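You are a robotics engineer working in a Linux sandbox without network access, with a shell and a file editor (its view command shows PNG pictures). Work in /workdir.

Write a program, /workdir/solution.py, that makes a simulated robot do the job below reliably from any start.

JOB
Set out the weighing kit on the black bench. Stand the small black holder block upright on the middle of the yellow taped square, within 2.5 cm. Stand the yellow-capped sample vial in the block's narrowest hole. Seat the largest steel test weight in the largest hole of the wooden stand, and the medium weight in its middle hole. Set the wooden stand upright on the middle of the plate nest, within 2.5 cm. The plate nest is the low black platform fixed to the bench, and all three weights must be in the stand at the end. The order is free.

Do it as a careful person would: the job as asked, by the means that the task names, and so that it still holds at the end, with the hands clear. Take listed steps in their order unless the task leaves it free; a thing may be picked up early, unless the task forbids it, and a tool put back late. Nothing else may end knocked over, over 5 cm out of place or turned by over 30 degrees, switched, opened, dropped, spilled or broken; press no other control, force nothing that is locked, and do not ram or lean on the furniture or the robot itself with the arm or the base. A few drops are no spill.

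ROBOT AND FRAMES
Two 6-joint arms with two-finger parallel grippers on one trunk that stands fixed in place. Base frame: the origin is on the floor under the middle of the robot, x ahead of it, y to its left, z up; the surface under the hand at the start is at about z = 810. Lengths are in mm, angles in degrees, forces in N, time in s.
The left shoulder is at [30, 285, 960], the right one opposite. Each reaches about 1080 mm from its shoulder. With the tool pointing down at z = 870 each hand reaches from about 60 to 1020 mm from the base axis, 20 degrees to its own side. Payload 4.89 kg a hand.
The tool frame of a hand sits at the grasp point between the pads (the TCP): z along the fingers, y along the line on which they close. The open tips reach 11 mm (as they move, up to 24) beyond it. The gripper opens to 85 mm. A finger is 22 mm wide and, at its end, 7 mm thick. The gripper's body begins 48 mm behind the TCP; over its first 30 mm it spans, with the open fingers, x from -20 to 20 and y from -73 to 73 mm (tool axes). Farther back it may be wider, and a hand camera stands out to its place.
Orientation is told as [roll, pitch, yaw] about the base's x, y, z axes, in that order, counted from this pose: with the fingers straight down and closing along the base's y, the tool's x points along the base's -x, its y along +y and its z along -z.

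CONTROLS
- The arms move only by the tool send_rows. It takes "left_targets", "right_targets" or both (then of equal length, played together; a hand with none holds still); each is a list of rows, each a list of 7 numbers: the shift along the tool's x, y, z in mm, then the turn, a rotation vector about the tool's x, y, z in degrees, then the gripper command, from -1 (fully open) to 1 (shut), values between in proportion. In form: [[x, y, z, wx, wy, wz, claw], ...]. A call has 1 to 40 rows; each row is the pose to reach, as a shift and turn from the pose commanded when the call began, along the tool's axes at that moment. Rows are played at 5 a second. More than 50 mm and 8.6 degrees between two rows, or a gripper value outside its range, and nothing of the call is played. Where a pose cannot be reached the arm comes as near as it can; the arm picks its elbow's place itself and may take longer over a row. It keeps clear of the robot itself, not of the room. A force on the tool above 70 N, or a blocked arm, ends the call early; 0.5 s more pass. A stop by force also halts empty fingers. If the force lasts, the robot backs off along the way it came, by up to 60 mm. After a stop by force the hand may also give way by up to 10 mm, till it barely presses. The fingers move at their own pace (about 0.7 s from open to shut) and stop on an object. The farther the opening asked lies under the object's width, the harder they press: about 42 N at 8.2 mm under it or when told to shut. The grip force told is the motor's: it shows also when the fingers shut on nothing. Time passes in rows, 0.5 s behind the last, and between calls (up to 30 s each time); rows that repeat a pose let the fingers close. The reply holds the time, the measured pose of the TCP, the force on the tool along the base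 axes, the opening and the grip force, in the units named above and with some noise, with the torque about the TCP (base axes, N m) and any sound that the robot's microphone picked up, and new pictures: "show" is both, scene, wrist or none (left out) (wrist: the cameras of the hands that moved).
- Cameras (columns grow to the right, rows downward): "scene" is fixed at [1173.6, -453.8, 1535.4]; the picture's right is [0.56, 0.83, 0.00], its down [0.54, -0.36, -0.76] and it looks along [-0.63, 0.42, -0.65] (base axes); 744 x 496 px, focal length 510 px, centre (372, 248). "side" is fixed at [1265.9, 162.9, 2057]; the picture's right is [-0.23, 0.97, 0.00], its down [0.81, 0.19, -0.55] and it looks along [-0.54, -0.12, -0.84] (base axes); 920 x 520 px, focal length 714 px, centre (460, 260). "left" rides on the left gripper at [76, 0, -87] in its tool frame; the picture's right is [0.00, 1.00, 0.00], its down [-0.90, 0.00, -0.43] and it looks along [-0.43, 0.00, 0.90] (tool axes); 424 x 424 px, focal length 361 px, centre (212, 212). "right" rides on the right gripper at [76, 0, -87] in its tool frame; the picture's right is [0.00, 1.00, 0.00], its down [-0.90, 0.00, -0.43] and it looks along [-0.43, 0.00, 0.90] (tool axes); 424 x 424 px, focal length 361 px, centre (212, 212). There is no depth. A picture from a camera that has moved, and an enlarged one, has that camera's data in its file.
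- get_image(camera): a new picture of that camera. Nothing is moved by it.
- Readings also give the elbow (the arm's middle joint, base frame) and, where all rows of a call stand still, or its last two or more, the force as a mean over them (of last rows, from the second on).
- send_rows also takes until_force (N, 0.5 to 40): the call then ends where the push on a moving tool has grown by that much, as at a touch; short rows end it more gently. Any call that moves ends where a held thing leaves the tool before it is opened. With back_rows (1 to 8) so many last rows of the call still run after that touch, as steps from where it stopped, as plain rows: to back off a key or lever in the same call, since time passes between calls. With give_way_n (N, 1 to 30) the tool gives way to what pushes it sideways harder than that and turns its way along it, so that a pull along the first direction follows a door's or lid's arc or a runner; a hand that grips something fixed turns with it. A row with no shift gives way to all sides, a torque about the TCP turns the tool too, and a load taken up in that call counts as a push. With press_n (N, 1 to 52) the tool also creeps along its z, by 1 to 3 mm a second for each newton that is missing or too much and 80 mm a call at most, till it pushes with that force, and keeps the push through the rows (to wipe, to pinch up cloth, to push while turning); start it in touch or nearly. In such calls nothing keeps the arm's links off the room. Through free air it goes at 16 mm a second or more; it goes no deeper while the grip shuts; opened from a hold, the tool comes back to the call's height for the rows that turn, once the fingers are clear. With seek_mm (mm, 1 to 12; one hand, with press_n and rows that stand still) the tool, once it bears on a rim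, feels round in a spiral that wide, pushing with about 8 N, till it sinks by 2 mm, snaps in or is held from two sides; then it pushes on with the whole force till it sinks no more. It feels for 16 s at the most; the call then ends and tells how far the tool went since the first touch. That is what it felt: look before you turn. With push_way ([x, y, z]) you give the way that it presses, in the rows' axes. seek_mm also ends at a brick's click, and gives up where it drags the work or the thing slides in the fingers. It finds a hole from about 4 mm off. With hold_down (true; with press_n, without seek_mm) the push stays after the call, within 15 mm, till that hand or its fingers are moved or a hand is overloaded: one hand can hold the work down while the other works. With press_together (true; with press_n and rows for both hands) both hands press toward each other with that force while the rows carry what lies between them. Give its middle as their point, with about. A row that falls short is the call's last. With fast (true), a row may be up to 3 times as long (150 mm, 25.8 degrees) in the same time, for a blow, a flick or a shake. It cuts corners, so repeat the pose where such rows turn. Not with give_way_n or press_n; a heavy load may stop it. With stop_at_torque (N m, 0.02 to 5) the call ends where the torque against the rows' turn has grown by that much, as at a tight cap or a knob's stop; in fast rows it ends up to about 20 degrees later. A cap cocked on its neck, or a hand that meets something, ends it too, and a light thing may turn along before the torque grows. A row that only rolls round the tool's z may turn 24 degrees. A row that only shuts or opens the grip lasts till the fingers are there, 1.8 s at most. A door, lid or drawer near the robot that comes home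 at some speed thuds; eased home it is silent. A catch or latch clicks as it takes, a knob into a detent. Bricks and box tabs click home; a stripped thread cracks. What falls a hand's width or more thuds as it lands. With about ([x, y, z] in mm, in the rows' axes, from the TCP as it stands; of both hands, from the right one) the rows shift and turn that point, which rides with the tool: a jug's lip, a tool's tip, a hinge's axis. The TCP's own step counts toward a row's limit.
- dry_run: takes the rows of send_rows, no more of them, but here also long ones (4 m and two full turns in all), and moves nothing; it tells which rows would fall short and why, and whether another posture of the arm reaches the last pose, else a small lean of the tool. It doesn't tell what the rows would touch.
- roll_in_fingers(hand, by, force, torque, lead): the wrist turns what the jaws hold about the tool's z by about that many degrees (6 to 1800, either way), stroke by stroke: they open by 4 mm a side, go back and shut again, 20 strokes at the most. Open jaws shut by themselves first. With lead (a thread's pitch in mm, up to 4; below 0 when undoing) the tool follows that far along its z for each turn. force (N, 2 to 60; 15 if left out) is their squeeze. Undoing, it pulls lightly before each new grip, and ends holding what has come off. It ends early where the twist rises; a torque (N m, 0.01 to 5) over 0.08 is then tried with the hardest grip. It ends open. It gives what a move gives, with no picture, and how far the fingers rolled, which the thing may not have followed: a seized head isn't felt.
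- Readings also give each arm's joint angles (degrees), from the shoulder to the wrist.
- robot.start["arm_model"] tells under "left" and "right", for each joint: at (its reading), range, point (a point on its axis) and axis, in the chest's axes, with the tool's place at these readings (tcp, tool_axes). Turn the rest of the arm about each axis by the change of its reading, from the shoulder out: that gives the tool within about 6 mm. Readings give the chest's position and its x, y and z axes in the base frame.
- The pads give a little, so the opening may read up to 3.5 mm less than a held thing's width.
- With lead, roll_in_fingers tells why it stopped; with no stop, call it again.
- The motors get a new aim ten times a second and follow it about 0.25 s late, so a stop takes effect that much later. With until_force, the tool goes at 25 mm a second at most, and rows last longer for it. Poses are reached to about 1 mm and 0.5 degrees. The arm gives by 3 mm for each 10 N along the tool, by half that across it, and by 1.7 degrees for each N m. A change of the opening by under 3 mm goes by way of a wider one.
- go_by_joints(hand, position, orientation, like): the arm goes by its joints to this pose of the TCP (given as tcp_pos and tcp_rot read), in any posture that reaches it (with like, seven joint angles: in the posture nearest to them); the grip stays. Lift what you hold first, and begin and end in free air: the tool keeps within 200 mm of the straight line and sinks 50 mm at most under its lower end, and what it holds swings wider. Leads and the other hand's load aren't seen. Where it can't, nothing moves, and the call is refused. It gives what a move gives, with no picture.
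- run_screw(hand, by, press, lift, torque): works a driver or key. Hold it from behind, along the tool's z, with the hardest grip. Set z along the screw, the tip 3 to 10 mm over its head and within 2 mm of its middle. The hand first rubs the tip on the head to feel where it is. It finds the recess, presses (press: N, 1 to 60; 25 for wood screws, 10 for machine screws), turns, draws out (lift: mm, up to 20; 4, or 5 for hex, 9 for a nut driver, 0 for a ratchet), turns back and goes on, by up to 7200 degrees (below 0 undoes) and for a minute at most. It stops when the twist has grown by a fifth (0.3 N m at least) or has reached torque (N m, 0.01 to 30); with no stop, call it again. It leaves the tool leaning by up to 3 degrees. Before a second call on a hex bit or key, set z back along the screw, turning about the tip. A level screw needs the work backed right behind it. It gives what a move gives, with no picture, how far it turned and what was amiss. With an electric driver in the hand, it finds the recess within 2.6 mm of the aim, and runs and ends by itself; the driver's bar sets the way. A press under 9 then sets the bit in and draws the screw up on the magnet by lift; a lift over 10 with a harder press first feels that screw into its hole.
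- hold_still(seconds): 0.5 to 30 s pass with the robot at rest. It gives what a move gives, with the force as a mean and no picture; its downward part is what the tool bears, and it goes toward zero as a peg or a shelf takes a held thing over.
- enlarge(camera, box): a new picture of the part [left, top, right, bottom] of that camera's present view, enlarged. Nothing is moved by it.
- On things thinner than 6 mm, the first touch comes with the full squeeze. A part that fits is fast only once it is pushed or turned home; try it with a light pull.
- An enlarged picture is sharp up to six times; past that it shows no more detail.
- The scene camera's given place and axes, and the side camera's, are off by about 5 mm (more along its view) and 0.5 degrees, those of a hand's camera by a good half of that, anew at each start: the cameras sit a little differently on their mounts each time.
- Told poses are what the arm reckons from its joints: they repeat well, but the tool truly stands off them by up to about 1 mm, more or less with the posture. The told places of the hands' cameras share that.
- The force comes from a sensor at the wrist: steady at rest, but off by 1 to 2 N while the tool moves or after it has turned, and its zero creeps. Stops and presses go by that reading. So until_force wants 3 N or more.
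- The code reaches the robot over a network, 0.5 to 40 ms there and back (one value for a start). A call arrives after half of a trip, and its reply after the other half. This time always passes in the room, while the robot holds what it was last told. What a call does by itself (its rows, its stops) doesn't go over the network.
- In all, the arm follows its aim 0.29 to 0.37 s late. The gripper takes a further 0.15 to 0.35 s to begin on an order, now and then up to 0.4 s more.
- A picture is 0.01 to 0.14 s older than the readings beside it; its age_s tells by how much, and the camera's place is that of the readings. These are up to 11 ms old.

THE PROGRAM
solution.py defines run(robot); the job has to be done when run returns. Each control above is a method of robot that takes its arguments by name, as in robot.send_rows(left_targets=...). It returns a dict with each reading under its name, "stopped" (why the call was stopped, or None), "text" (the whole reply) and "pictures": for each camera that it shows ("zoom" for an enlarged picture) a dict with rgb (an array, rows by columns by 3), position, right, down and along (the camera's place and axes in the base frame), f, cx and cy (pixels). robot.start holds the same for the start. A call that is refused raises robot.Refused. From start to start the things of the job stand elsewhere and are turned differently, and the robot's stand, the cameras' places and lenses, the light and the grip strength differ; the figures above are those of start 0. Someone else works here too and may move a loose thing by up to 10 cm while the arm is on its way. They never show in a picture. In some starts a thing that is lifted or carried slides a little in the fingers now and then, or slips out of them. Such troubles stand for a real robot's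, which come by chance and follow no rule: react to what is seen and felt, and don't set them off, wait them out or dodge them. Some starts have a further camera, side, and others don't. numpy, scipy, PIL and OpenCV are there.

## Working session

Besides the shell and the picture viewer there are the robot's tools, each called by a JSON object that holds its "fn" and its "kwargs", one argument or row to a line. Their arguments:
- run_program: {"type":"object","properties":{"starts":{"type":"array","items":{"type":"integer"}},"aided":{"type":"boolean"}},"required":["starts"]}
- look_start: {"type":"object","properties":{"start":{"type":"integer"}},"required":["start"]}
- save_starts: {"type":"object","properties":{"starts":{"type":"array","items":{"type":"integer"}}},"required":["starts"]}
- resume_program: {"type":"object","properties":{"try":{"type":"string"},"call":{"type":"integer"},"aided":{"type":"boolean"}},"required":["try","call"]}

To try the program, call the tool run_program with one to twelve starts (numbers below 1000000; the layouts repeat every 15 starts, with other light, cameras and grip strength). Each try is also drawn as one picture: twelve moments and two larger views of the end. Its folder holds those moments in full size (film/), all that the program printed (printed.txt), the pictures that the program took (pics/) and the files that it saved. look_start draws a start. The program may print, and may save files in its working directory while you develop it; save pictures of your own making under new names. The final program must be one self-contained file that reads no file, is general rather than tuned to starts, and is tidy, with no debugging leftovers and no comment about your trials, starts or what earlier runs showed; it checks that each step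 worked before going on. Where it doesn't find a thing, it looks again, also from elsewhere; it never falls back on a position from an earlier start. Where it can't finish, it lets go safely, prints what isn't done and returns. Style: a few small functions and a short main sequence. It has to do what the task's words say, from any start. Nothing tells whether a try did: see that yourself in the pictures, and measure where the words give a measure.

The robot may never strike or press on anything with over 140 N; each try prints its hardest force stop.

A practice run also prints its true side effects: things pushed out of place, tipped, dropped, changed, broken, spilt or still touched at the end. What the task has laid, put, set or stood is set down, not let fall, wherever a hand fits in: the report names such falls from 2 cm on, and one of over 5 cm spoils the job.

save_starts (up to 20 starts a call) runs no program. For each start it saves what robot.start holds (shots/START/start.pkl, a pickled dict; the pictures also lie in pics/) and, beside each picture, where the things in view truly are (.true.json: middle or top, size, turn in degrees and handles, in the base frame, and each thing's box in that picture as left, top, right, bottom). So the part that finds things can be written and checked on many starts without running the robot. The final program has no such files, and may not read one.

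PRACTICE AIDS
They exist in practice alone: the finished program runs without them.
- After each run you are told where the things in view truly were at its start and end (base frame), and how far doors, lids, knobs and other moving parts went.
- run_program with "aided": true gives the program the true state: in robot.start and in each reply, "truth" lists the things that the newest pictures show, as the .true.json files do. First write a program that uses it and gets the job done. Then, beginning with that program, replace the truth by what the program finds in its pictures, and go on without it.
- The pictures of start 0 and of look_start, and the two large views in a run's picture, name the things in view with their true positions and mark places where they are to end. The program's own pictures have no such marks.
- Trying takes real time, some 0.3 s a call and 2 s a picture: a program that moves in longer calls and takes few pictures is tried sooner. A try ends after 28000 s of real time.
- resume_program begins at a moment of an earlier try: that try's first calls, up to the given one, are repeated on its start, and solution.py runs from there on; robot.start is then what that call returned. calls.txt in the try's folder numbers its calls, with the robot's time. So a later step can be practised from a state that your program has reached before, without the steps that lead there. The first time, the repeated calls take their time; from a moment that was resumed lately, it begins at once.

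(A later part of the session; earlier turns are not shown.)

```bash
cd /workdir; ls; ls runs | tail -20; wc -l dev/main.py dev/wrap.py; cat dev/main.py
```

```text
dev
pics
runs
shots
solution.py
start0
005_start12
005_start14
005_start4
005_start5
005_start6
005_start7
005_start8
005_start9
006_start13
006_start15
006_start16
006_start17
006_start18
006_start19
007_start0
008_start18
008_start19
008_start2
009_start0
009_start5
  782 dev/main.py
   54 dev/wrap.py
  836 total
"""Sets out the weighing kit: weights into the stand, stand onto the nest, block onto the square, vial into the block.

A pose is [x, y, z, yaw, tilt] in the base frame (mm, degrees): of the TCP for a hand, of the foot's middle for a thing.
Things are found by fitting their edges to the pictures of the hand cameras.
"""
import functools
import itertools
from dataclasses import dataclass, replace

import cv2
import numpy as np
from scipy import ndimage
from scipy.spatial.transform import Rotation

BENCH = 810.0
OPEN = 85.0
LIFT = 72.0
UP = np.array([0.0, 0.0, 1.0])
FINGERS_DOWN = np.diag([-1.0, 1.0, -1.0])
CAMERA = np.array([76.0, 0.0, -87.0])

# Keep-out boxes of the bench's fixed equipment, from the taped square: x, y, half length, half width, height, yaw.
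EQUIPMENT = [
    (217, -332, 48, 84, 340, 0),  # plate hotel
    (366, 173, 41, 19, 130, 0), (359, 173, 28, 12, 177, 0), (475, 122, 85, 16, 48, -55),  # vial clamp and hoses
    (250, 620, 125, 230, 115, 0),  # control panel
    (800, -120, 150, 110, 45, 0), (790, -335, 180, 130, 340, 0), (850, -90, 150, 120, 450, 0),  # balance
    (800, 130, 130, 110, 130, 0), (590, 55, 80, 20, 22, 0),  # shaker and lead
]


class Trouble(Exception):
    """A step did not work out."""


# ---------------------------------------------------------------- poses

def turn(yaw, tilt=0.0):
    return Rotation.from_euler("yz", np.stack(np.broadcast_arrays(tilt, yaw), -1), degrees=True).as_matrix()


def tool_axes(pose):
    return turn(pose[..., 3], pose[..., 4]) @ FINGERS_DOWN


def attached(pose, local):
    """A pose given in a thing's frame, in the base frame. On a lying thing the local yaw has to be 180."""
    return np.r_[pose[:3] + turn(*pose[3:]) @ local[:3], (pose[3] + local[3] + 180) % 360 - 180, local[4] - pose[4]]


def raised(pose, mm):
    return pose + [0, 0, mm, 0, 0]


def hovering(pose):
    """The pose from which the fingers slide down over a thing."""
    return pose + np.r_[-60 * tool_axes(pose)[:2, 2], 60, 0, 0]


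def viewing(point, distance, yaw, tilt):
    """The hand's pose that shows a point in the part of the picture that the fingers leave free."""
    return np.r_[point[:3] - turn(yaw, tilt) @ FINGERS_DOWN @ (CAMERA + distance * turn(0, -15) @ UP), yaw, tilt]


def apart(a, b):
    return np.linalg.norm(a[:3] - b[:3])


def steps(corners, mm=30.0, degrees=7.0):
    """Short steps along a way; the last pose comes twice so that the arm settles."""
    path = []
    for a, b in zip(corners, corners[1:]):
        count = max(apart(a, b) / mm, np.linalg.norm((b - a)[3:]) / degrees)
        path.extend(np.linspace(a, b, int(np.ceil(count)) + 1)[1:])
    return np.array(path + [corners[-1]])


# ---------------------------------------------------------------- things
# An edge point is x, y, z, its direction, its shade (1 brighter inside, -1 darker, 0 either) and 1 if seen by its yellow.

def ring(x, y, z, radius, shade, count, arc=180):
    angles = np.radians(arc * ((2 * np.arange(count) + 1) / count - 1))
    return [(x + radius * c, y + radius * s, z, -s, c, 0, shade, 0) for c, s in zip(np.cos(angles), np.sin(angles))]


def stroke(a, b, shade, count):
    way = np.subtract(b, a) / np.linalg.norm(np.subtract(b, a))
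    return [(*point, *way, shade, 0) for point in np.linspace(a, b, count + 2)[1:-1]]


def frame(x, y, z, shade, count):
    corners = [(x, y, z), (-x, y, z), (-x, -y, z), (x, -y, z)]
    return [edge for i in range(4) for edge in stroke(corners[i - 1], corners[i], shade, count)]


def flanks(radius, low, high, count, shade=0):
    return stroke((0, radius, low), (0, radius, high), shade, count) + stroke((0, -radius, high), (0, -radius, low), shade, count)


def band(radius, low, high, count):
    return ring(0, 0, low, radius, 1, count, 45) + ring(0, 0, high, radius, -1, count, 45)


def yellow(edges):
    return [(*edge[:7], 1) for edge in edges]


@dataclass(eq=False)
class Thing:
    name: str
    size: tuple
    edges: list
    lying_edges: list = None  # round things only
    base: "Thing" = None  # what it belongs on or in; the square and the nest are fixed and have none
    seat: tuple = (0, 0, 0)  # where its foot belongs, in the frame of the base
    within: float = 3.0  # how far from the seat it may be seen and still count as placed
    hold: tuple = (0, 0, 0)  # where the finger tips go, in its own frame

    @property
    def round(self):
        return self.lying_edges is not None

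    @property
    def depth(self):
        return self.base.size[2] - self.seat[2]

    def middle(self, pose):
        return pose[:3] + turn(*pose[3:]) @ UP * self.size[2] / 2

    def pose(self, middle, yaw, tilt):
        return np.r_[middle - turn(yaw, tilt) @ UP * self.size[2] / 2, yaw, tilt]

    def resting(self, place, level, lying=False):
        """The pose in which it stands or lies on a level, with its middle over a place."""
        return self.pose(np.r_[place[:2], level + self.size[0 if lying else 2] / 2], 0, 90 * lying)

    def box(self, pose):
        middle, half = self.middle(pose), abs(turn(0, pose[4])) @ self.size / 2 + 2
        return (*middle[:2], *half[:2], middle[2] + half[2], pose[3])


def weight(name, width, height, along, tips):
    radius, shoulder = width / 2, 0.76 * height
    upright = (ring(0, 0, height - 1.2, 0.8 * radius, 1, 16) + ring(0, 0, shoulder, radius, 1, 20, 120)
               + ring(0, 0, 0.5, radius, 0, 4, 80) + flanks(radius, 0, shoulder, 4))
    lying = (flanks(radius, 0, shoulder, 3) + flanks(0.76 * radius, 0, shoulder, 6, 1) + flanks(0.3 * radius, 0.8 * height, 0.88 * height, 2)
             + band(radius, 0.3, shoulder, 6) + band(0.8 * radius, 0.91 * height, 0.99 * height, 4))
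    return Thing(name, (width, width, height), upright, lying, STAND, (along, 0, 6), hold=(0, 0, tips))


SQUARE = Thing("taped square", (106, 106, 0), yellow(frame(53, 53, 0, 1, 8) + frame(45, 45, 0, -1, 8)))
NEST = Thing("plate nest", (129, 87, 29),
             ring(13.5, 13.5, 29, 5.4, 1, 24) + ring(-13.5, -13.5, 29, 5.4, 1, 24) + frame(62.5, 41.5, 29, 0, 5))
STAND = Thing("wooden stand", (104, 42, 16),
              yellow(frame(52, 21, 16, 1, 12)) + ring(-32.3, 0, 16, 12, -1, 16) + ring(3, 0, 16, 10, -1, 16)
              + ring(-32.3, 0, 43.8, 8.8, 0, 8) + ring(3, 0, 34.8, 7.2, 0, 8) + ring(34.3, 0, 27.8, 5.2, 0, 8),
              base=NEST, seat=(0, 0, 29), within=8, hold=(-10, 0, 3))
BLOCK = Thing("holder block", (46, 51, 53),
              ring(8, -7.1, 52, 10.5, -1, 24) + ring(-12.5, 13.9, 52, 8, -1, 24) + ring(-12.8, -13.7, 52, 4.2, -1, 12)
              + ring(14.2, 15.3, 52, 4.2, -1, 12) + frame(23, 25.5, 53, 0, 3),
              base=SQUARE, within=15, hold=(0, 0, 20))
VIAL_EDGES = ring(0, 0, 45.7, 6.5, 1, 16) + ring(0, 0, 1, 7.3, 0, 4, 80) + flanks(7.3, 1, 31, 4)
VIAL = Thing("sample vial", (15, 15, 46), VIAL_EDGES + yellow(ring(0, 0, 45.7, 6.5, 1, 16)),
             flanks(5.9, 3, 20, 5) + yellow(flanks(6.3, 39, 46, 3) + band(6.5, 38.7, 46, 5) + band(6, 1.5, 5, 3)),
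             base=BLOCK, seat=(-12.5, 13.9, 25), hold=(0, 0, 27))
LARGE = weight("largest weight", 22, 39, -32.3, 13)
MEDIUM = weight("medium weight", 18, 30, 3, 12)
SMALL = weight("small weight", 13, 23, 34.3, 11)
OTHER_VIAL = replace(VIAL, name="other vial", edges=VIAL_EDGES)
KIT = [LARGE, MEDIUM, SMALL, STAND, BLOCK, VIAL]


# ---------------------------------------------------------------- seeing

def sample(image, pixels, border=cv2.BORDER_CONSTANT):
    grid = (pixels.reshape(len(pixels), -1, 2) - 0.5).astype(np.float32)
    return cv2.remap(image, grid, None, cv2.INTER_LINEAR, borderMode=border).reshape(pixels.shape[:-1] + image.shape[2:])


def slopes(layers):
    return np.stack([ndimage.gaussian_filter(layers, (1, 1, 0), order) for order in ((0, 1, 0), (1, 0, 0))], -1)


def agreement(slope, normal, shade):
    """Near 1 where a clear edge runs as expected, near -1 where one crosses it, 0 where there is none."""
    across = slope[..., 0] * normal[..., 0] + slope[..., 1] * normal[..., 1]
    total = slope[..., 0] ** 2 + slope[..., 1] ** 2
    return np.where(shade * across < 0, 0, 2 * across**2 - total) / (total + 1)


def fit(gaps, spread):
    """The small change that closes the gaps best, ignoring outliers; spread is how large each part is likely to be."""
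    now = gaps(np.zeros(len(spread)))
    rates = np.array([now - gaps(0.01 * unit) for unit in np.eye(len(spread))]).T / 0.01
    trust = np.ones(len(now))
    for _ in range(8):
        change = np.linalg.solve(rates.T * trust @ rates + np.diag(np.power(spread, -2.0)), rates.T * trust @ now)
        trust = 1 / (1 + (2 * (now - rates @ change)) ** 2)
    return change


class View:
    """A picture, as brightness and yellowness, with its camera."""

    def __init__(self, picture, mount_error=np.zeros(6), opening=None, cast=None):
        self.picture, self.focal, self.centre = picture, picture["f"], np.array([picture["cx"], picture["cy"]])
        self.correct(mount_error)
        rgb = picture["rgb"].astype(np.float32) + 1
        self.cast = np.median(rgb / rgb.mean(2, keepdims=True), (0, 1)) if cast is None else cast
        red, green, blue = (rgb / self.cast).transpose(2, 0, 1)
        layers = np.dstack([rgb.mean(2), (np.minimum(red, green) - blue).clip(0)])
        contrast = np.linalg.norm(slopes(layers), axis=3)
        self.layers = layers / np.maximum(3 * np.median(contrast, (0, 1)), np.float32([1, 3]))
        self.slope = slopes(self.layers)
        self.clear = np.ones_like(red)
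        if opening is not None:
            down, aside = (np.indices(red.shape) - self.centre[::-1, None, None]) / self.focal
            self.clear[(down > 0.12) & (abs(aside) > 0.32) if opening > 80 else down > 0.045] = 0
        self.busy = cv2.GaussianBlur(self.clear * (contrast[..., 0] > 10), (0, 0), 8)

    def correct(self, mount_error):
        axes = np.array([self.picture[name] for name in ("right", "down", "along")])
        self.position = self.picture["position"] + mount_error[:3] @ axes
        self.axes = Rotation.from_rotvec(mount_error[3:], degrees=True).as_matrix() @ axes

    def project(self, points):
        local = (points - self.position) @ self.axes.T
        return self.centre + self.focal * local[..., :2] / local[..., 2:].clip(1)

    def outline(self, thing, pose, project=None):
        """Where the thing's edges fall in the picture, their normals there, and the edges in the base frame."""
        edges, axes = np.array(thing.lying_edges if pose[4] else thing.edges), turn(*pose[3:])
        if thing.round:
            x, y, _ = (self.position - pose[:3]) @ axes
            axes = axes @ turn(np.degrees(np.arctan2(y, x)))
        edges[:, :3] = pose[:3] + edges[:, :3] @ axes.T
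        pixels, onward = (project or self.project)(np.array([edges[:, :3], edges[:, :3] + 0.1 * edges[:, 3:6] @ axes.T]))
        normals = (onward - pixels)[:, ::-1] * [1, -1]
        return pixels, normals / (np.linalg.norm(normals, axis=1, keepdims=True) + 1e-9), edges

    def shows(self, thing, pose):
        return sample(self.clear, self.outline(thing, pose)[0]).mean() > 0.8

    def slope_at(self, edges, pixels):
        return np.where(edges[:, 7:], sample(self.slope[:, :, 1], pixels), sample(self.slope[:, :, 0], pixels))

    def match(self, thing, pose):
        """How much of the thing's outline the picture bears out, up to 1."""
        pixels, normals, edges = self.outline(thing, pose)
        slope = self.slope_at(edges, np.array([pixels - normals, pixels, pixels + normals]))
        seen = sample(self.clear, pixels)
        return agreement(slope, normals, edges[:, 6]).max(0) @ seen / max(seen.sum(), 0.8 * len(seen))

    def snap(self, thing, pose, reach):
        """Finds the picture's edges near the outline; returns a function that tells how far a pose is off them."""
        pixels, normals, edges = self.outline(thing, pose)
        offsets, shade = np.linspace(-reach, reach, 21)[:, None], edges[:, 6]

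        def across(shift):
            return (self.slope_at(edges, pixels + shift[..., None] * normals) * normals).sum(2)

        def gaps(other, bloom=0.0):
            return trust * (((pixels - self.outline(thing, other)[0]) * normals).sum(1) + best + bloom * shade)

        strength = np.where(shade, (shade * across(offsets)).clip(0), abs(across(offsets)))
        best = offsets[(strength * (1 - 0.5 * (offsets / reach) ** 2)).argmax(0), 0]
        before, peak, after = across(best + [[-1], [0], [1]])
        best += ((after - before) / (4 * peak - 2 * before - 2 * after + 1e-9)).clip(-0.7, 0.7)
        trust = sample(self.clear, pixels) * strength.max(0) / np.hypot(strength.max(0), 2)
        return gaps

    def refine(self, thing, pose):
        free = np.eye(5)[[0, 1] if thing.round and not pose[4] else [0, 1, 3]]
        for reach in (3, 2, 1.5):
            gaps = self.snap(thing, pose, reach)
            pose = pose + fit(lambda change: gaps(pose + change @ free), [5] * len(free)) @ free
        return pose

    def search(self, thing, around, radius, count):
        """The likeliest poses near a given one, with scores: slides the outline over a plan view at the thing's top."""
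        middle, grain = thing.middle(around), apart(self.position, around) / self.focal
        cell = max(grain, thing.size[0] / 60, radius / (140 if around[4] else 90))
        level = around[2] + (0 if around[4] else thing.size[2])
        inner, rim = int(radius / cell), int(np.linalg.norm(thing.size) / cell)
        ticks = cell * np.arange(-inner - rim, inner + rim + 1)
        pixels = self.project(np.stack(np.broadcast_arrays(middle[0] + ticks, middle[1] - ticks[:, None], level), -1))
        plan = sample(cv2.GaussianBlur(self.layers, (0, 0), 0.5 * cell / grain), pixels, cv2.BORDER_REPLICATE)
        slope = slopes(plan) * sample(self.clear, pixels)[..., None, None] / 2

        def flatten(points):
            rays = points - self.position
            return (self.position + rays * (level - self.position[2]) / rays[..., 2:] - middle)[..., :2] * [1, -1] / cell

        @functools.cache
        def response(shade, layer, angle):
            return agreement(slope[:, :, int(layer)], np.float32([np.cos(angle), np.sin(angle)]), np.float32(shade))

        yaws = [0] if thing.round and not around[4] else range(0, 360, 5)
        poses = [thing.pose(middle, yaw, around[4]) for yaw in yaws]
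        scores = np.zeros((len(poses), 2 * inner + 1, 2 * inner + 1), np.float32)
        for score, pose in zip(scores, poses):
            cells, normals, edges = self.outline(thing, pose, flatten)
            cells = cells.round().astype(int).clip(-rim, rim) + rim
< truncated lines 334-525 >
...)
    if cost == np.inf:
        raise Trouble(complaint)
    return choice


class Job:
    def __init__(self, robot):
        self.robot, self.arms = robot, [Arm(robot, "left"), Arm(robot, "right")]
        self.arms[0].other, self.arms[1].other = self.arms[::-1]
        self.arm = self.arms[0]  # the one at work; the other is parked
        self.places, self.views = {}, {}  # where, and in which view, each thing was seen last

    def boxes(self, handled=None, floor=40):
        """What to keep clear of, apart from the handled thing and its contents. The floor covers low labware."""
        x, y = self.places[SQUARE][:2]
        boxes = [(0, 0, 3000, 3000, BENCH + floor, 0), (0, 0, 45, 45, 2500, 0), *np.add(EQUIPMENT, [x, y, 0, 0, BENCH, 0])]
        apart_from = [SQUARE, handled, *self.contents(handled)]
        return boxes + [thing.box(pose) for thing, pose in self.places.items() if thing not in apart_from]

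    def goal(self, thing):
        return attached(self.places[thing.base], np.r_[thing.seat, 0, 0])

    def seated(self, thing):
        return apart(self.places[thing], self.goal(thing)) < thing.within

    def contents(self, base):
        return [thing for thing in KIT if thing.base is base and {thing, base} <= self.places.keys() and self.seated(thing)]

    def go(self, arm, pose, held=None):
        if arm is not self.arm:
            self.park()
        self.arm = arm
        arm.travel(pose, self.boxes(held))

    def park(self):
        if apart(self.arm.pose, self.arm.rest) > 20:
            self.arm.travel(self.arm.rest, self.boxes())

    def get_bearings(self):
        """Draws the arms back, finds the taped square and checks the hand cameras on it."""
        for arm in self.arms:
            y, z = arm.pose[1:3]
            if not arm.follow(steps([arm.pose, np.r_[430, y, z + 20, 0, 0], np.r_[400, y, 1200, 0, 0], arm.rest])):
                raise Trouble(f"the {arm.side} arm could not draw back")
        for camera in sorted(self.robot.start["pictures"], key=lambda name: name != "scene"):
            view = View(self.robot.get_image(camera=camera)["pictures"][camera])
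            (score, pose), = view.search(SQUARE, np.array([600, 0, BENCH, 0, 0]), 550, 1)
            if score > 0.4:
                self.places[SQUARE] = pose
                self.arms = [arm for arm in self.arms if self.calibrate(arm)]
                return
        raise Trouble("no camera shows the taped square")

    def calibrate(self, arm):
        views, poses, point = [], [], self.places[SQUARE][:3] + 110 * UP
        for yaw in (-90, 0, 90):
            if arm.room(np.r_[point, yaw, 0][None], self.boxes())[0] > 5:
                self.go(arm, np.r_[point, yaw, 0])
                view = arm.view()
                score, pose = view.measure(SQUARE, self.places[SQUARE], 50)
                if score > 0.3:
                    views.append(view)
                    poses.append(pose)
        if len(views) < 2:
            return False
        arm.mount_error, self.places[SQUARE] = reconcile(views, poses)
        self.views[SQUARE] = views[0]
        return True

    def look_over(self, point, distance, held=None):
        """Brings a hand camera over a point; a hand that holds something keeps it upright."""
        options = []
        for arm in [self.arm] if held else self.arms:
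            tilts = [arm.pose[4]] if held else (10, 0, -15, 30, 45)
            poses = np.array([viewing(point, distance, yaw, tilt) for yaw in range(-180, 180, 15) for tilt in tilts])
            options += [(12 * abs(pose[4] - 10) + apart(pose, arm.pose) / 3 + abs(pose[3] - arm.pose[3]) + 100 * (arm is not self.arm), arm, pose)
                        for pose in poses[arm.room(poses, self.boxes(held)) > 15]]
        if options:
            self.go(*cheapest(options, ""), held)
        return bool(options)

    def level(self, thing, place):
        """The height of what a thing would rest on at a place."""
        if thing.base in self.places and apart(place[:2], self.goal(thing)[:2]) < thing.within:
            return self.goal(thing)[2]
        ball = np.array([[[*place[:2], 0, 0]]])
        return max([BENCH] + [pose[2] + under.size[2] for under, pose in self.places.items()
                              if not under.round and under.size[0] > thing.size[0] and box_gap(ball, [under.box(pose)]) < -2])

    def note(self, thing, pose):
        """Remembers a thing's new place; what is seated in it goes along."""
        contents = self.contents(thing)
        self.places[thing] = pose
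        self.places.update({other: self.goal(other) for other in contents})

    def examine(self, close, thing, guess):
        """The best match and pose of a thing near a guess in a close-up, at the height that its place calls for."""
        score, pose = close.measure(thing, guess, 16)
        middle = thing.middle(pose)
        resting = thing.resting(middle, self.level(thing, middle), lying=bool(pose[4]))
        return (score, pose) if abs(resting[2] - pose[2]) < 1 else close.measure(thing, resting, 20)

    def guesses(self, thing, view, around):
        """Where a thing may be in a view: its last place, then the likeliest ones, upright and toppled."""
        radius = 0.65 * apart(view.position, around)
        if thing in self.places:
            yield self.places[thing]
        upright = view.search(thing, thing.resting(around, BENCH), radius, 5 if thing.round else 2)
        yield from (pose for score, pose in upright if score > 0.42)
        if thing.round and thing in self.places:
            yield from (pose for score, pose in view.search(thing, thing.resting(around, BENCH, True), radius, 4) if score > 0.38)

    def spot(self, thing, view, around):
        """Tries each guess in a close-up, and notes the first that fits the thing better than any look-alike."""
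        rivals = {LARGE, MEDIUM, SMALL, OTHER_VIAL} - {thing} if thing.base is STAND else ()
        for guess in self.guesses(thing, view, around):
            if view.shows(thing, guess):
                close = self.arm.close_up(view, thing, guess)
                score, pose = self.examine(close, thing, guess)
                sure = 0.4 if pose[2] > BENCH + 1 and not pose[4] else 0.58
                if score > sure and all(self.examine(close, rival, pose)[0] < score for rival in rivals):
                    self.note(thing, pose)
                    self.views[thing] = view
                    return True
        return False

    def sweep(self, things, held=None):
        """Goes over the bench, and once more from nearer if need be; returns the things that it did not find."""
        for distance, xs, ys in ((420, (-190, 40, 260, 470), (220, 0, -220)), (300, (-260, -70, 140, 360, 560), range(-400, 401, 200))):
            for point in (self.places[SQUARE][:3] + [x, y, 0] for i, x in enumerate(xs) for y in ys[::(-1) ** i]):
                if things and self.look_over(point, distance, held):
                    view = self.arm.view()
                    things = [thing for thing in things if not self.spot(thing, view, point)]
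        return things

    def find(self, thing, held=None):
        """Looks for a thing from here, then from above its last place, then all over the bench."""
        if thing in self.places:
            place, view = self.places[thing], self.arm.view()
            if view.shows(thing, place) and self.spot(thing, view, place):
                return
            if any(self.look_over(place, distance, held) and self.spot(thing, self.arm.view(), place) for distance in (250, 350)):
                return
        if self.sweep([thing], held):
            raise Trouble(f"the {thing.name} was not found")

    def in_place(self, thing):
        """Looks afresh whether a thing is where it belongs."""
        if thing.base not in self.places:
            self.find(thing.base)
        self.places.setdefault(thing, self.goal(thing))
        if thing.base in KIT and self.seated(thing):
            self.find(thing.base)
        self.find(thing)
        return self.seated(thing)

    def tightness(self, arm, pose, width, thing, view):
        """A cost for how little room the open hand has at a pose; inf where it doesn't fit."""
        room = arm.room(np.array([pose, hovering(pose), raised(pose, LIFT + thing.depth)]), self.boxes(thing, 0), width + 22).min()
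        if room < 0:
            return np.inf
        balls = hand_balls(pose[None], width + 22)[0]
        clutter = sample(view.busy, view.project(np.c_[balls[:, :2], np.full(len(balls), BENCH + 18)]))
        return 15 * clutter @ (balls[:, 2] - balls[:, 3] < BENCH + 52) - 2 * min(room, 20)

    def releases(self, arm, thing, grasp, width):
        """The hand's poses that put a thing, so held, into its place, each with a cost."""
        turns = range(0, 360, 180 if STAND in (thing, thing.base) else 15)
        poses = [attached(self.goal(thing) + [0, 0, 0, yaw - grasp[3], 0], grasp) for yaw in turns]
        return [(self.tightness(arm, raised(pose, 5), width, thing, self.views[thing.base]), pose) for pose in poses]

    def plan(self, thing):
        """The arm, grasp and width that suit both taking the thing and putting it down."""
        place, putting, options = self.places[thing], {}, []
        for arm, (cost, grasp, width) in itertools.product(self.arms, grasps(thing, place)):
            pose, kind = attached(place, grasp), (arm, grasp[4])
            cost += self.tightness(arm, pose, width, thing, self.views[thing]) + 0.2 * abs(pose[3]) + 0.03 * apart(pose, arm.rest)
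            if cost < np.inf and not place[4] and kind not in putting:
                putting[kind] = min(cost for cost, _ in self.releases(arm, thing, grasp, width))
            options.append((cost + putting.get(kind, 0), arm, grasp, width))
        return cheapest(options, f"no room to take the {thing.name}")

    def stays(self, thing, held=None):
        """Looks at a thing again; returns whether it is, seen from here, where it was before."""
        before, eye = self.places[thing], self.arm.pose
        self.find(thing, held)
        now = self.places[thing]
        return apart(eye, self.arm.pose) < 3 and apart(before, now) < 5 and np.allclose(turn(*before[3:]), turn(*now[3:]), atol=0.1)

    def approach(self, thing):
        """Brings a hand over a thing, anew if the thing has been moved meanwhile."""
        for _ in range(5):
            arm, grasp, width = self.plan(thing)
            place = self.places[thing]
            pose = attached(place, grasp)
            self.go(arm, viewing(thing.middle(place), 220, pose[3], 0) if place[4] else hovering(pose))
            if self.stays(thing):
                return grasp, width
        raise Trouble(f"the {thing.name} does not keep its place")

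    def take(self, thing, grasp, width):
        arm, pose = self.arm, attached(self.places[thing], grasp)
        self.go(arm, hovering(pose))
        arm.grip(width + (34 if thing is BLOCK else 22))
        if not arm.feel((0.9 * pose + 0.1 * hovering(pose), 5), (pose, 3)):
            raise Trouble(f"the fingers met something on their way to the {thing.name}")
        arm.grip(width - 9)
        if not (arm.holds(width) and arm.line(raised(pose, LIFT), 8) and arm.holds(width)):
            raise Trouble(f"the {thing.name} is not in the fingers")
        arm.load = load_balls(thing, grasp)

    def aim(self, thing, grasp, width):
        """The pose for putting the held thing into its place; a loose base is looked at again on the way."""
        arm, base, steady = self.arm, thing.base, thing.base not in KIT
        for _ in range(5):
            options = [(cost + 0.3 * abs(pose[3] - arm.pose[3]), pose) for cost, pose in self.releases(arm, thing, grasp, width)]
            pose, = cheapest(options, f"no room to put down the {thing.name}")
            if steady:
                return pose
            self.go(arm, viewing(raised(self.places[base], base.size[2]), 215, *pose[3:]), thing)
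            steady = self.stays(base, held=thing)
        raise Trouble(f"the {base.name} does not keep its place")

    def lower(self, thing, pose, width, depth=0):
        """Lowers the held thing until it bears; on the rim of a hole it feels its way in."""
        arm = self.arm
        self.go(arm, raised(pose, LIFT + depth), thing)
        arm.feel((raised(pose, depth + 8), 5), (raised(pose, depth + 3), 2), (raised(pose, -5), 1.5))
        if depth and arm.holds(width) and arm.pose[2] - pose[2] > 0.6 * depth:
            arm.follow(np.array([arm.pose] * 3), press_n=4, seek_mm=3, push_way=(-UP @ tool_axes(pose)).tolist())
            if arm.holds(width) and arm.pose[2] - pose[2] > 0.8 * depth:
                raise Trouble(f"the {thing.name} did not go into its hole")

    def transfer(self, thing):
        """Takes a thing to its place. One that has toppled, or that can't be placed, is stood where it was taken."""
        grasp, width = self.approach(thing)
        arm, place = self.arm, self.places[thing]
        middle = thing.middle(place)
        home = attached(np.r_[middle[:2], self.level(thing, middle), place[3], 0], grasp)
        try:
            self.take(thing, grasp, width)
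            if place[4]:
                self.lower(thing, home, width)
            else:
                self.lower(thing, self.aim(thing, grasp, width), width, thing.depth)
        except Trouble:
            if arm.holds(width):
                self.lower(thing, home, width)
            raise
        finally:
            yaw = arm.pose[3] - grasp[3]
            foot = arm.pose[:3] - turn(yaw) @ grasp[:3] if arm.load else middle
            self.note(thing, np.r_[foot[:2], self.level(thing, foot), yaw, 0])
            arm.let_go(width)

    def set_out(self, thing):
        """Puts a thing in its place unless it is there; returns whether it was there to begin with."""
        for attempt in range(4):
            try:
                if self.in_place(thing):
                    return attempt == 0
                self.transfer(thing)
            except Trouble as trouble:
                print(trouble)
        return False


def load_balls(thing, grasp):
    """Balls in the tool's frame that cover a held thing's foot, even if it slides down in the fingers."""
    length, width, _ = np.maximum(0, np.divide(thing.size, 2) - 8)
    points = np.array([(x, y, -11) for x in np.linspace(-length, length, 4) for y in (-width, width)])
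    return [(*point, 14) for point in (points - grasp[:3]) @ tool_axes(grasp)]


def run(robot):
    job = Job(robot)
    try:
        job.get_bearings()
        job.sweep([STAND, NEST, BLOCK, VIAL, LARGE, MEDIUM])
        for _ in range(4):
            left = [thing.name for thing in KIT if not job.set_out(thing)]
            if not left:
                break
        job.park()
        print("Not done: " + ", ".join(left) if left else "The weighing kit is set out.")
    except Trouble as trouble:
        print("Not done:", trouble)
```

```bash
cd /workdir; cat dev/wrap.py; cat dev/build.sh dev/log.sh dev/ed.py; cat dev/d2.py; cat dev/sheet.py
```

```text
# ======== development logging
import pickle, traceback
np.set_printoptions(precision=1, suppress=True, linewidth=200)
NAMES = {'largest weight': 'hundred gram test weight', 'medium weight': 'fifty gram test weight', 'small weight': 'twenty gram test weight', 'wooden stand': 'test weight stand',
         'holder block': 'vial holder block', 'sample vial': 'sample vial', 'taped square': 'yellow taped square', 'plate nest': 'plate nest'}
class Spy:
    def __init__(s, robot): s.r, s.T, s.pics, s.n, s.t = robot, {}, [], 0, 0; s.see(robot.start)
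    def see(s, r):
        s.t = r.get('time_s', s.t)
        for t in r.get('truth') or []:
            if t['name'] == 'sample vial' and t['foot_top_z'] == [813, 859] and t['yaw'] in (-71, -102, -104): continue
            s.T[t['name']] = t
    def true(s, thing):
        t = s.T.get(NAMES.get(thing.name))
        return np.r_[t.get('centre', t.get('top'))[:2], t.get('foot_top_z', [810])[0], t['yaw'], t.get('tilt', 0)] if t else ''
    def __getattr__(s, name):
        a = getattr(s.r, name)
        if name in ('start', 'Refused'): return a
        def call(**k):
            r = a(**k); s.n += 1; s.see(r); assert s.n < 600
            if r.get('stopped'): say('   stop:', r['stopped'][:100])
            if 'thud' in r.get('text', ''): say('   THUD')
            return r
        return call
def say(*a): print(f'[{SPY.n} {SPY.t:.0f}s]', *a)
def after(cls, name, report):
    f = getattr(cls, name)
    def g(self, *a, **k):
        r = f(self, *a, **k); report(self, r, *a, **k); return r
    setattr(cls, name, g)
def keep(arm, v, *a):
    SPY.pics.append(dict(v.picture, tag=a[1].name if a else 'full', guess=a[2].copy() if a else None, err=arm.mount_error, cast=v.cast, opening=float(arm.read('opening')), T=dict(SPY.T), pose=arm.pose, arm=arm.side, n=SPY.n))
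after(Arm, 'view', keep); after(Arm, 'close_up', keep)
after(Job, 'examine', lambda j, r, c, t, g: say(f'     pic {len(SPY.pics)-1} {t.name} {r[0]:.2f}', r[1]))
after(Job, 'spot', lambda j, r, t, *a: say('  spot', t.name, j.places[t] if r else 'NO', 'true', SPY.true(t)) if r or t in j.places else 0)
after(Job, 'plan', lambda j, r, t: say('PLAN', t.name, r[0].side, attached(j.places[t], r[1]), r[1]))
after(Job, 'calibrate', lambda j, r, a: say('CAL', a.side, r, a.mount_error))
after(Job, 'lower', lambda j, r, t, p, *a: say('LOWERED', t.name, 'off', (j.arm.pose - p)[:3], 'open', j.arm.read('opening'), j.arm.read('grasp_force'), 'F', j.arm.read('wrist_force'), 'true', SPY.true(t)))
after(Arm, 'grip', lambda a, r, o: say('  grip', o, a.read('opening'), a.pose) if o < 85 else 0)
_travel = Arm.travel
def travel(a, goal, boxes):
    try: _travel(a, goal, boxes)
    except Trouble: say('TRAVEL', a.side, a.pose, goal, a.read('joint angles'), a.reply['text'][-300:]); raise
Arm.travel = travel
_run = run
def run(robot):
    global SPY
    SPY = Spy(robot)
    try: _run(SPY)
    except Exception: print('CRASH', traceback.format_exc())
    finally:
        pickle.dump(SPY.pics, open('pics.pkl', 'wb')); print(' ' * 3000, end='')
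cd /workdir/dev; cat main.py wrap.py $1 > ../solution.py; python3 -c "import sys; sys.path.insert(0,'..'); import solution"
# brief log of a run
grep -v "  pic \|  grip \|CAL\|stop: stopped in row .*force on the tool changed" /workdir/runs/$1/printed.txt | tr -s ' ' | sed 's/ weight//; s/wooden //; s/holder //; s/sample //; s/\[ /[/g; s/ \]/]/g; s/; the commanded.*//' | cut -c1-${2:-150}
def edit(path,*pairs):
    s=open(path).read()
    for a,b in zip(pairs[::2],pairs[1::2]):
        assert s.count(a)==1,(a,s.count(a)); s=s.replace(a,b)
    open(path,'w').write(s)
from main import *
import pickle,glob
from sheet import sheet
np.set_printoptions(precision=2,suppress=True,linewidth=190)
NAMES = {'largest weight': 'hundred gram test weight', 'medium weight': 'fifty gram test weight', 'small weight': 'twenty gram test weight', 'wooden stand': 'test weight stand',
         'holder block': 'vial holder block', 'sample vial': 'sample vial', 'taped square': 'yellow taped square', 'plate nest': 'plate nest'}
BY={t.name:t for t in KIT+[SQUARE,NEST]}
def load(r): return pickle.load(open(r if r.endswith('pkl') else f'../runs/{r}/pics.pkl','rb'))
def view(p): return View(p,p['err'],p['opening'],p['cast'])
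def true(p,th):
    t=p['T'][NAMES[th.name]]; return np.r_[t.get('centre',t.get('top'))[:2],t.get('foot_top_z',[810])[0],t['yaw'],0.]
def draw(v,th,pose,half=None,size=300):
    px=v.outline(th,pose)[0]; c=(px.min(0)+px.max(0))/2; h=half or np.ptp(px,axis=0).max()*.65; s=size/2/h
    im=cv2.warpAffine(v.picture['rgb'],np.array([[s,0,size/2-s*c[0]+(s-1)/2],[0,s,size/2-s*c[1]+(s-1)/2]]),(size,size),flags=cv2.INTER_CUBIC)
    for x,y in (px-c)*s+size/2: cv2.circle(im,(int(x),int(y)),1,(255,0,0),-1)
    return im
import pickle,numpy as np,cv2,sys
from PIL import Image
def sheet(ims,labels,out,cols=4,size=318):
    T=[]
    for im,l in zip(ims,labels):
        t=cv2.resize(np.ascontiguousarray(im),(size,size),interpolation=cv2.INTER_AREA if im.shape[0]>size else cv2.INTER_CUBIC); cv2.putText(t,str(l),(3,13),0,.42,(0,255,0),1); T.append(t)
    T+= [T[0]*0]*(-len(T)%cols)
    Image.fromarray(np.vstack([np.hstack(T[i:i+cols]) for i in range(0,len(T),cols)])).save(out)
if __name__=='__main__':
    P=pickle.load(open(f'/workdir/runs/{sys.argv[1]}/pics.pkl','rb'))
    idx=eval(sys.argv[2]) if len(sys.argv)>2 else range(len(P))
    idx=[i for i in idx if i<len(P)]
    sheet([P[i]['rgb'] for i in idx],[f"{i} {P[i].get('tag','')}" for i in idx],'/workdir/dev/a.png',*map(int,sys.argv[3:]))
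```

```bash
cd /workdir; sed -n 290,495p dev/main.py
```

```text
        def flatten(points):
            rays = points - self.position
            return (self.position + rays * (level - self.position[2]) / rays[..., 2:] - middle)[..., :2] * [1, -1] / cell

        @functools.cache
        def response(shade, layer, angle):
            return agreement(slope[:, :, int(layer)], np.float32([np.cos(angle), np.sin(angle)]), np.float32(shade))

        yaws = [0] if thing.round and not around[4] else range(0, 360, 5)
        poses = [thing.pose(middle, yaw, around[4]) for yaw in yaws]
        scores = np.zeros((len(poses), 2 * inner + 1, 2 * inner + 1), np.float32)
        for score, pose in zip(scores, poses):
            cells, normals, edges = self.outline(thing, pose, flatten)
            cells = cells.round().astype(int).clip(-rim, rim) + rim
            angles = np.round(np.arctan2(normals[:, 1], normals[:, 0]) * 12 / np.pi) * np.pi / 12
            usable = np.flatnonzero(abs(edges[:, 2] - level) < 15)
            for (x, y), angle, edge in zip(cells[usable], angles[usable], edges[usable]):
                score += response(*edge[6:], angle)[y:y + len(score), x:x + len(score)]
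            score /= len(usable)
        peaks = np.argwhere(scores == ndimage.maximum_filter(scores, 7, mode="wrap"))
        return [(scores[k, i, j], poses[k] + [cell * (j - inner), cell * (inner - i), 0, 0, 0])
                for k, i, j in peaks[np.argsort(-scores[tuple(peaks.T)])[:count]]]

    def measure(self, thing, around, radius):
        """The best match and its exact pose near a given one."""
        poses = [self.refine(thing, pose) for _, pose in self.search(thing, around, radius, 3)]
        return max(((self.match(thing, pose), pose) for pose in poses), key=lambda found: found[0])


def reconcile(views, poses):
    """The camera's shift and turn on its mount that make several views of the taped square agree, and the square's pose."""
    poses = [pose - [0, 0, 0, 90 * round((pose[3] - poses[0][3]) / 90), 0] for pose in poses]
    first = poses[0]

    def square(state):
        for view in views:
            view.correct(state[:6])
        return first + [state[6], state[7], 0, state[8], 0]

    for reach in (6, 3, 2):
        snaps = [view.snap(SQUARE, pose, reach) for view, pose in zip(views, poses)]
        state = fit(lambda x: np.concatenate([gaps(square(x), x[9]) for gaps in snaps]), [3, 3, 3, 0.3, 0.3, 0.3, 20, 20, 5, 1])
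        poses = [square(state)] * len(views)
    return state[:6], poses[0]


# ---------------------------------------------------------------- moving

def tip_reach(opening):
    return np.interp(opening, [0, 20, 35, 55, 70, 85], [24.3, 24.5, 23.4, 20.3, 16.5, 11.2])


def hand_balls(poses, opening, load=()):
    """Balls (x, y, z, radius) that cover the fingers, the gripper, its camera and its load at each pose."""
    half, tip = opening / 2, tip_reach(opening)
    balls = [(0, 0, -85, 40), (0, 0, -120, 45), (-45, 0, -85, 28), (80, 0, -98, 27), *load]
    for s in (-1, 1):
        balls += [(x, s * (half + 4), tip - back, 5) for x in (-6, 6) for back in (5, 14)]
        balls += [(0, s * (half + 7), tip - 28, 13), (0, s * (half + 17), tip - 48, 17), (0, s * 55, -68, 21)]
    balls = np.repeat([balls], len(poses), 0)
    balls[..., :3] = poses[:, None, :3] + balls[..., :3] @ tool_axes(poses).transpose(0, 2, 1)
    return balls


def arm_balls(side, poses):
    """Balls that cover the arm's links at each pose, and whether its reach and its wrist's range allow the pose."""
    sign = 1 if side == "right" else -1
    base, axes = np.array([60.0, -420.0 * sign, 960.0]), tool_axes(poses)
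    along = axes[:, :, 2]
    wrist = poses[:, :3] - 242 * along - base
    heading = np.arctan2(wrist[:, 1], wrist[:, 0]) - sign * np.arcsin(134 / np.hypot(*wrist.T[:2]).clip(134))
    ahead = np.stack([np.cos(heading), np.sin(heading), 0 * heading], -1)
    inward = sign * np.cross(UP, ahead)
    link = sign * np.cross(along, inward)
    link /= np.linalg.norm(link, axis=1, keepdims=True)
    knuckle = wrist - 100 * link
    out, up = (knuckle * ahead).sum(1), knuckle[:, 2]
    span = np.hypot(out, up)
    rise = np.arctan2(up, out) + np.arccos(((425**2 + span**2 - 392**2) / (850 * span)).clip(-1, 1))
    elbow = 425 * (np.cos(rise)[:, None] * ahead + np.sin(rise)[:, None] * UP)
    fits = (span < 808) & (span > 150) & (out > 0) & ((axes[:, :, 0] * link).sum(1) < np.cos(np.radians(9)))
    links = [(138 * inward, elbow + 138 * inward, 58, 8), (elbow, elbow + 140 * inward, 63, 3),
             (0 * inward, 160 * inward, 68, 3), (elbow + 7 * inward, knuckle - 127 * inward, 50, 11),
             (knuckle - 147 * inward, knuckle, 50, 5), (knuckle, wrist + 10 * link, 50, 3),
             (wrist - 20 * along, wrist + 90 * along, 48, 4)]
    balls = [np.c_[base + point, np.full(len(a), radius)] for a, b, radius, count in links for point in np.linspace(a, b, count)]
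    return np.stack(balls, 1), fits


def box_gap(balls, boxes):
    x, y, half_length, half_width, top, yaw = np.array(boxes, float).T
    dx, dy, c, s = balls[..., 0:1] - x, balls[..., 1:2] - y, np.cos(np.radians(yaw)), np.sin(np.radians(yaw))
    outside = np.stack([abs(c * dx + s * dy) - half_length, abs(c * dy - s * dx) - half_width, balls[..., 2:3] - top])
    return (np.linalg.norm(outside.clip(0), axis=0) + outside.max(0).clip(None, 0) - balls[..., 3:]).min((1, 2))


def ball_gap(a, b):
    a, b = a[:, :, None], b[:, None]
    return (np.linalg.norm(a[..., :3] - b[..., :3], axis=-1) - a[..., 3] - b[..., 3]).min((1, 2))


def ways(start, goal):
    """Ways from one pose to another, the shortest first: straight, over the top, or round by a point near the trunk."""
    found = []
    for end in (goal + [0, 0, 0, wrap, 0] for wrap in (-360, 0, 360) if abs(goal[3] + wrap - start[3]) < 350):
        for z in max(start[2], end[2]) + np.array([0, 20, 45, 90, 180]):
            a, b = raised(start, z - start[2]), raised(end, z - end[2])
            found += [[start, end], [start, a, b, end], [start, a, end], [start, b, end]]
            for x, aside, share in itertools.product((330, 450, 570), (-200, -100, 0, 100, 200), (0, 0.5, 1)):
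                via = np.r_[x, (a[1] + b[1]) / 2 + aside, z, a[3:] + share * (b - a)[3:]]
                found += [[start, via, end], [start, a, via, b, end]]
    return sorted(found, key=lambda way: np.linalg.norm(np.diff(way, axis=0) * [1, 1, 1, 2, 2], axis=1).sum())


class Arm:
    def __init__(self, robot, side):
        self.robot, self.side, self.reply, self.other = robot, side, robot.start, None
        self.rest = np.array([420, 400 if side == "left" else -400, 1330, 0, 0.0])
        self.asked, self.load, self.mount_error = OPEN, [], np.zeros(6)

    def read(self, name):
        return np.array(self.reply[f"{self.side}_{name}"])

    @property
    def pose(self):
        return np.r_[self.read("tcp_pos"), self.read("tcp_rot")[[2, 1]]]

    def holds(self, width):
        return abs(self.read("opening") - width) < 0.13 * width

    def view(self):
        picture = self.robot.get_image(camera=self.side)["pictures"][self.side]
        return View(picture, self.mount_error, self.read("opening"))

    def close_up(self, view, thing, pose):
        middle, side = thing.middle(pose), len(view.clear)
        half = min(side / 2, view.focal * (np.linalg.norm(thing.size) / 2 + 20) / apart(middle, view.position))
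        centre = view.project(middle).clip(half, side - half)
        reply = self.robot.enlarge(camera=self.side, box=[int(edge) for edge in np.r_[centre - half, centre + half]])
        return View(reply["pictures"]["zoom"], self.mount_error, self.read("opening"), view.cast)

    def room(self, poses, boxes, opening=None):
        """The least distance from the boxes and from the robot itself at each pose; -inf where it can't be reached."""
        arm, fits = arm_balls(self.side, poses)
        hand = hand_balls(poses, opening) if opening else hand_balls(poses, self.read("opening"), self.load)
        both, parked = np.hstack([arm, hand]), arm_balls(self.other.side, self.other.rest[None])[0]
        return np.where(fits, np.min([box_gap(both, boxes), ball_gap(both, parked), ball_gap(hand, arm[:, :22])], 0), -np.inf)

    def follow(self, path, **options):
        """Plays the poses; returns whether that went without a stop."""
        for part in np.split(path, range(40, len(path), 40)):
            axes = Rotation.from_euler("xyz", self.read("tcp_rot"), degrees=True).as_matrix() @ FINGERS_DOWN
            shifts = (part[:, :3] - self.read("tcp_pos")) @ axes
            turns = Rotation.from_matrix(axes.T @ tool_axes(part)).as_rotvec(degrees=True)
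            rows = np.c_[shifts, turns, np.full(len(part), 1 - 2 * self.asked / OPEN)]
            self.reply = self.robot.send_rows(**{f"{self.side}_targets": rows.tolist()}, **options)
            if self.reply["stopped"]:
                return False
        return True

    def line(self, goal, mm, **options):
        start = self.pose
        start[3] += 360 * np.round((goal[3] - start[3]) / 360)
        return self.follow(steps([start, goal], mm), **options)

    def feel(self, *legs):
        """Goes along the legs (goal, step in mm) until something is touched; returns whether nothing was."""
        return all(self.line(goal, mm, until_force=4.5) for goal, mm in legs)

    def travel(self, goal, boxes):
        need = min(4, *self.room(np.array([self.pose, goal]), boxes) - 1)
        way = next((way for way in ways(self.pose, goal) if self.room(steps(way, 12), boxes).min() > need), None)
        if way is None:
            raise Trouble(f"the {self.side} arm has no clear way")
        if not self.follow(steps(way)) or apart(self.pose, goal) > 6:
            raise Trouble(f"the {self.side} arm was stopped on its way")

    def grip(self, opening):
        self.asked = min(OPEN, opening)
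        self.reply = self.robot.send_rows(**{f"{self.side}_targets": [[0] * 6 + [1 - 2 * self.asked / OPEN]] * 2})

    def let_go(self, width):
        self.grip(width + 16)
        self.line(hovering(self.pose), 10)
        self.load = []
        self.grip(OPEN)


# ---------------------------------------------------------------- the job

def grasps(thing, pose):
    """Ways to hold a thing: a cost, the TCP's pose in the thing's frame, and the width between the pads."""
    if pose[4]:
        yield 0, np.r_[turn(180, 55) @ [11, 0, tip_reach(thing.size[0])] + [thing.size[0] / 2 - 2, 0, 22], 180, 55], thing.size[0]
        return
    skews = (0, -10, 10, -20, 20) if thing is BLOCK else (0,)
    tilts = {STAND: (0,), BLOCK: (0, 15, 25, 35, 45, 55, 65, -15, -25, -35)}.get(thing, (0, 15, -15, 30, -30))
    for yaw, skew, tilt in itertools.product(range(0, 360, {STAND: 180, BLOCK: 90}.get(thing, 15)), skews, tilts):
        width = thing.size[yaw % 180 == 0]
        tips = thing.hold + UP * 11 * abs(np.sin(np.radians(tilt)))
        cost = 2 * abs(skew) + abs(tilt) * (3 if thing.round else 1) + 30 * (tilt < 0)
        yield cost, np.r_[tips + turn(yaw + skew, tilt) @ UP * tip_reach(width), yaw + skew, tilt], width


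def cheapest(options, complaint):
    cost, *choice = min(options, key=lambda option: option[0], default=[np.inf])
```

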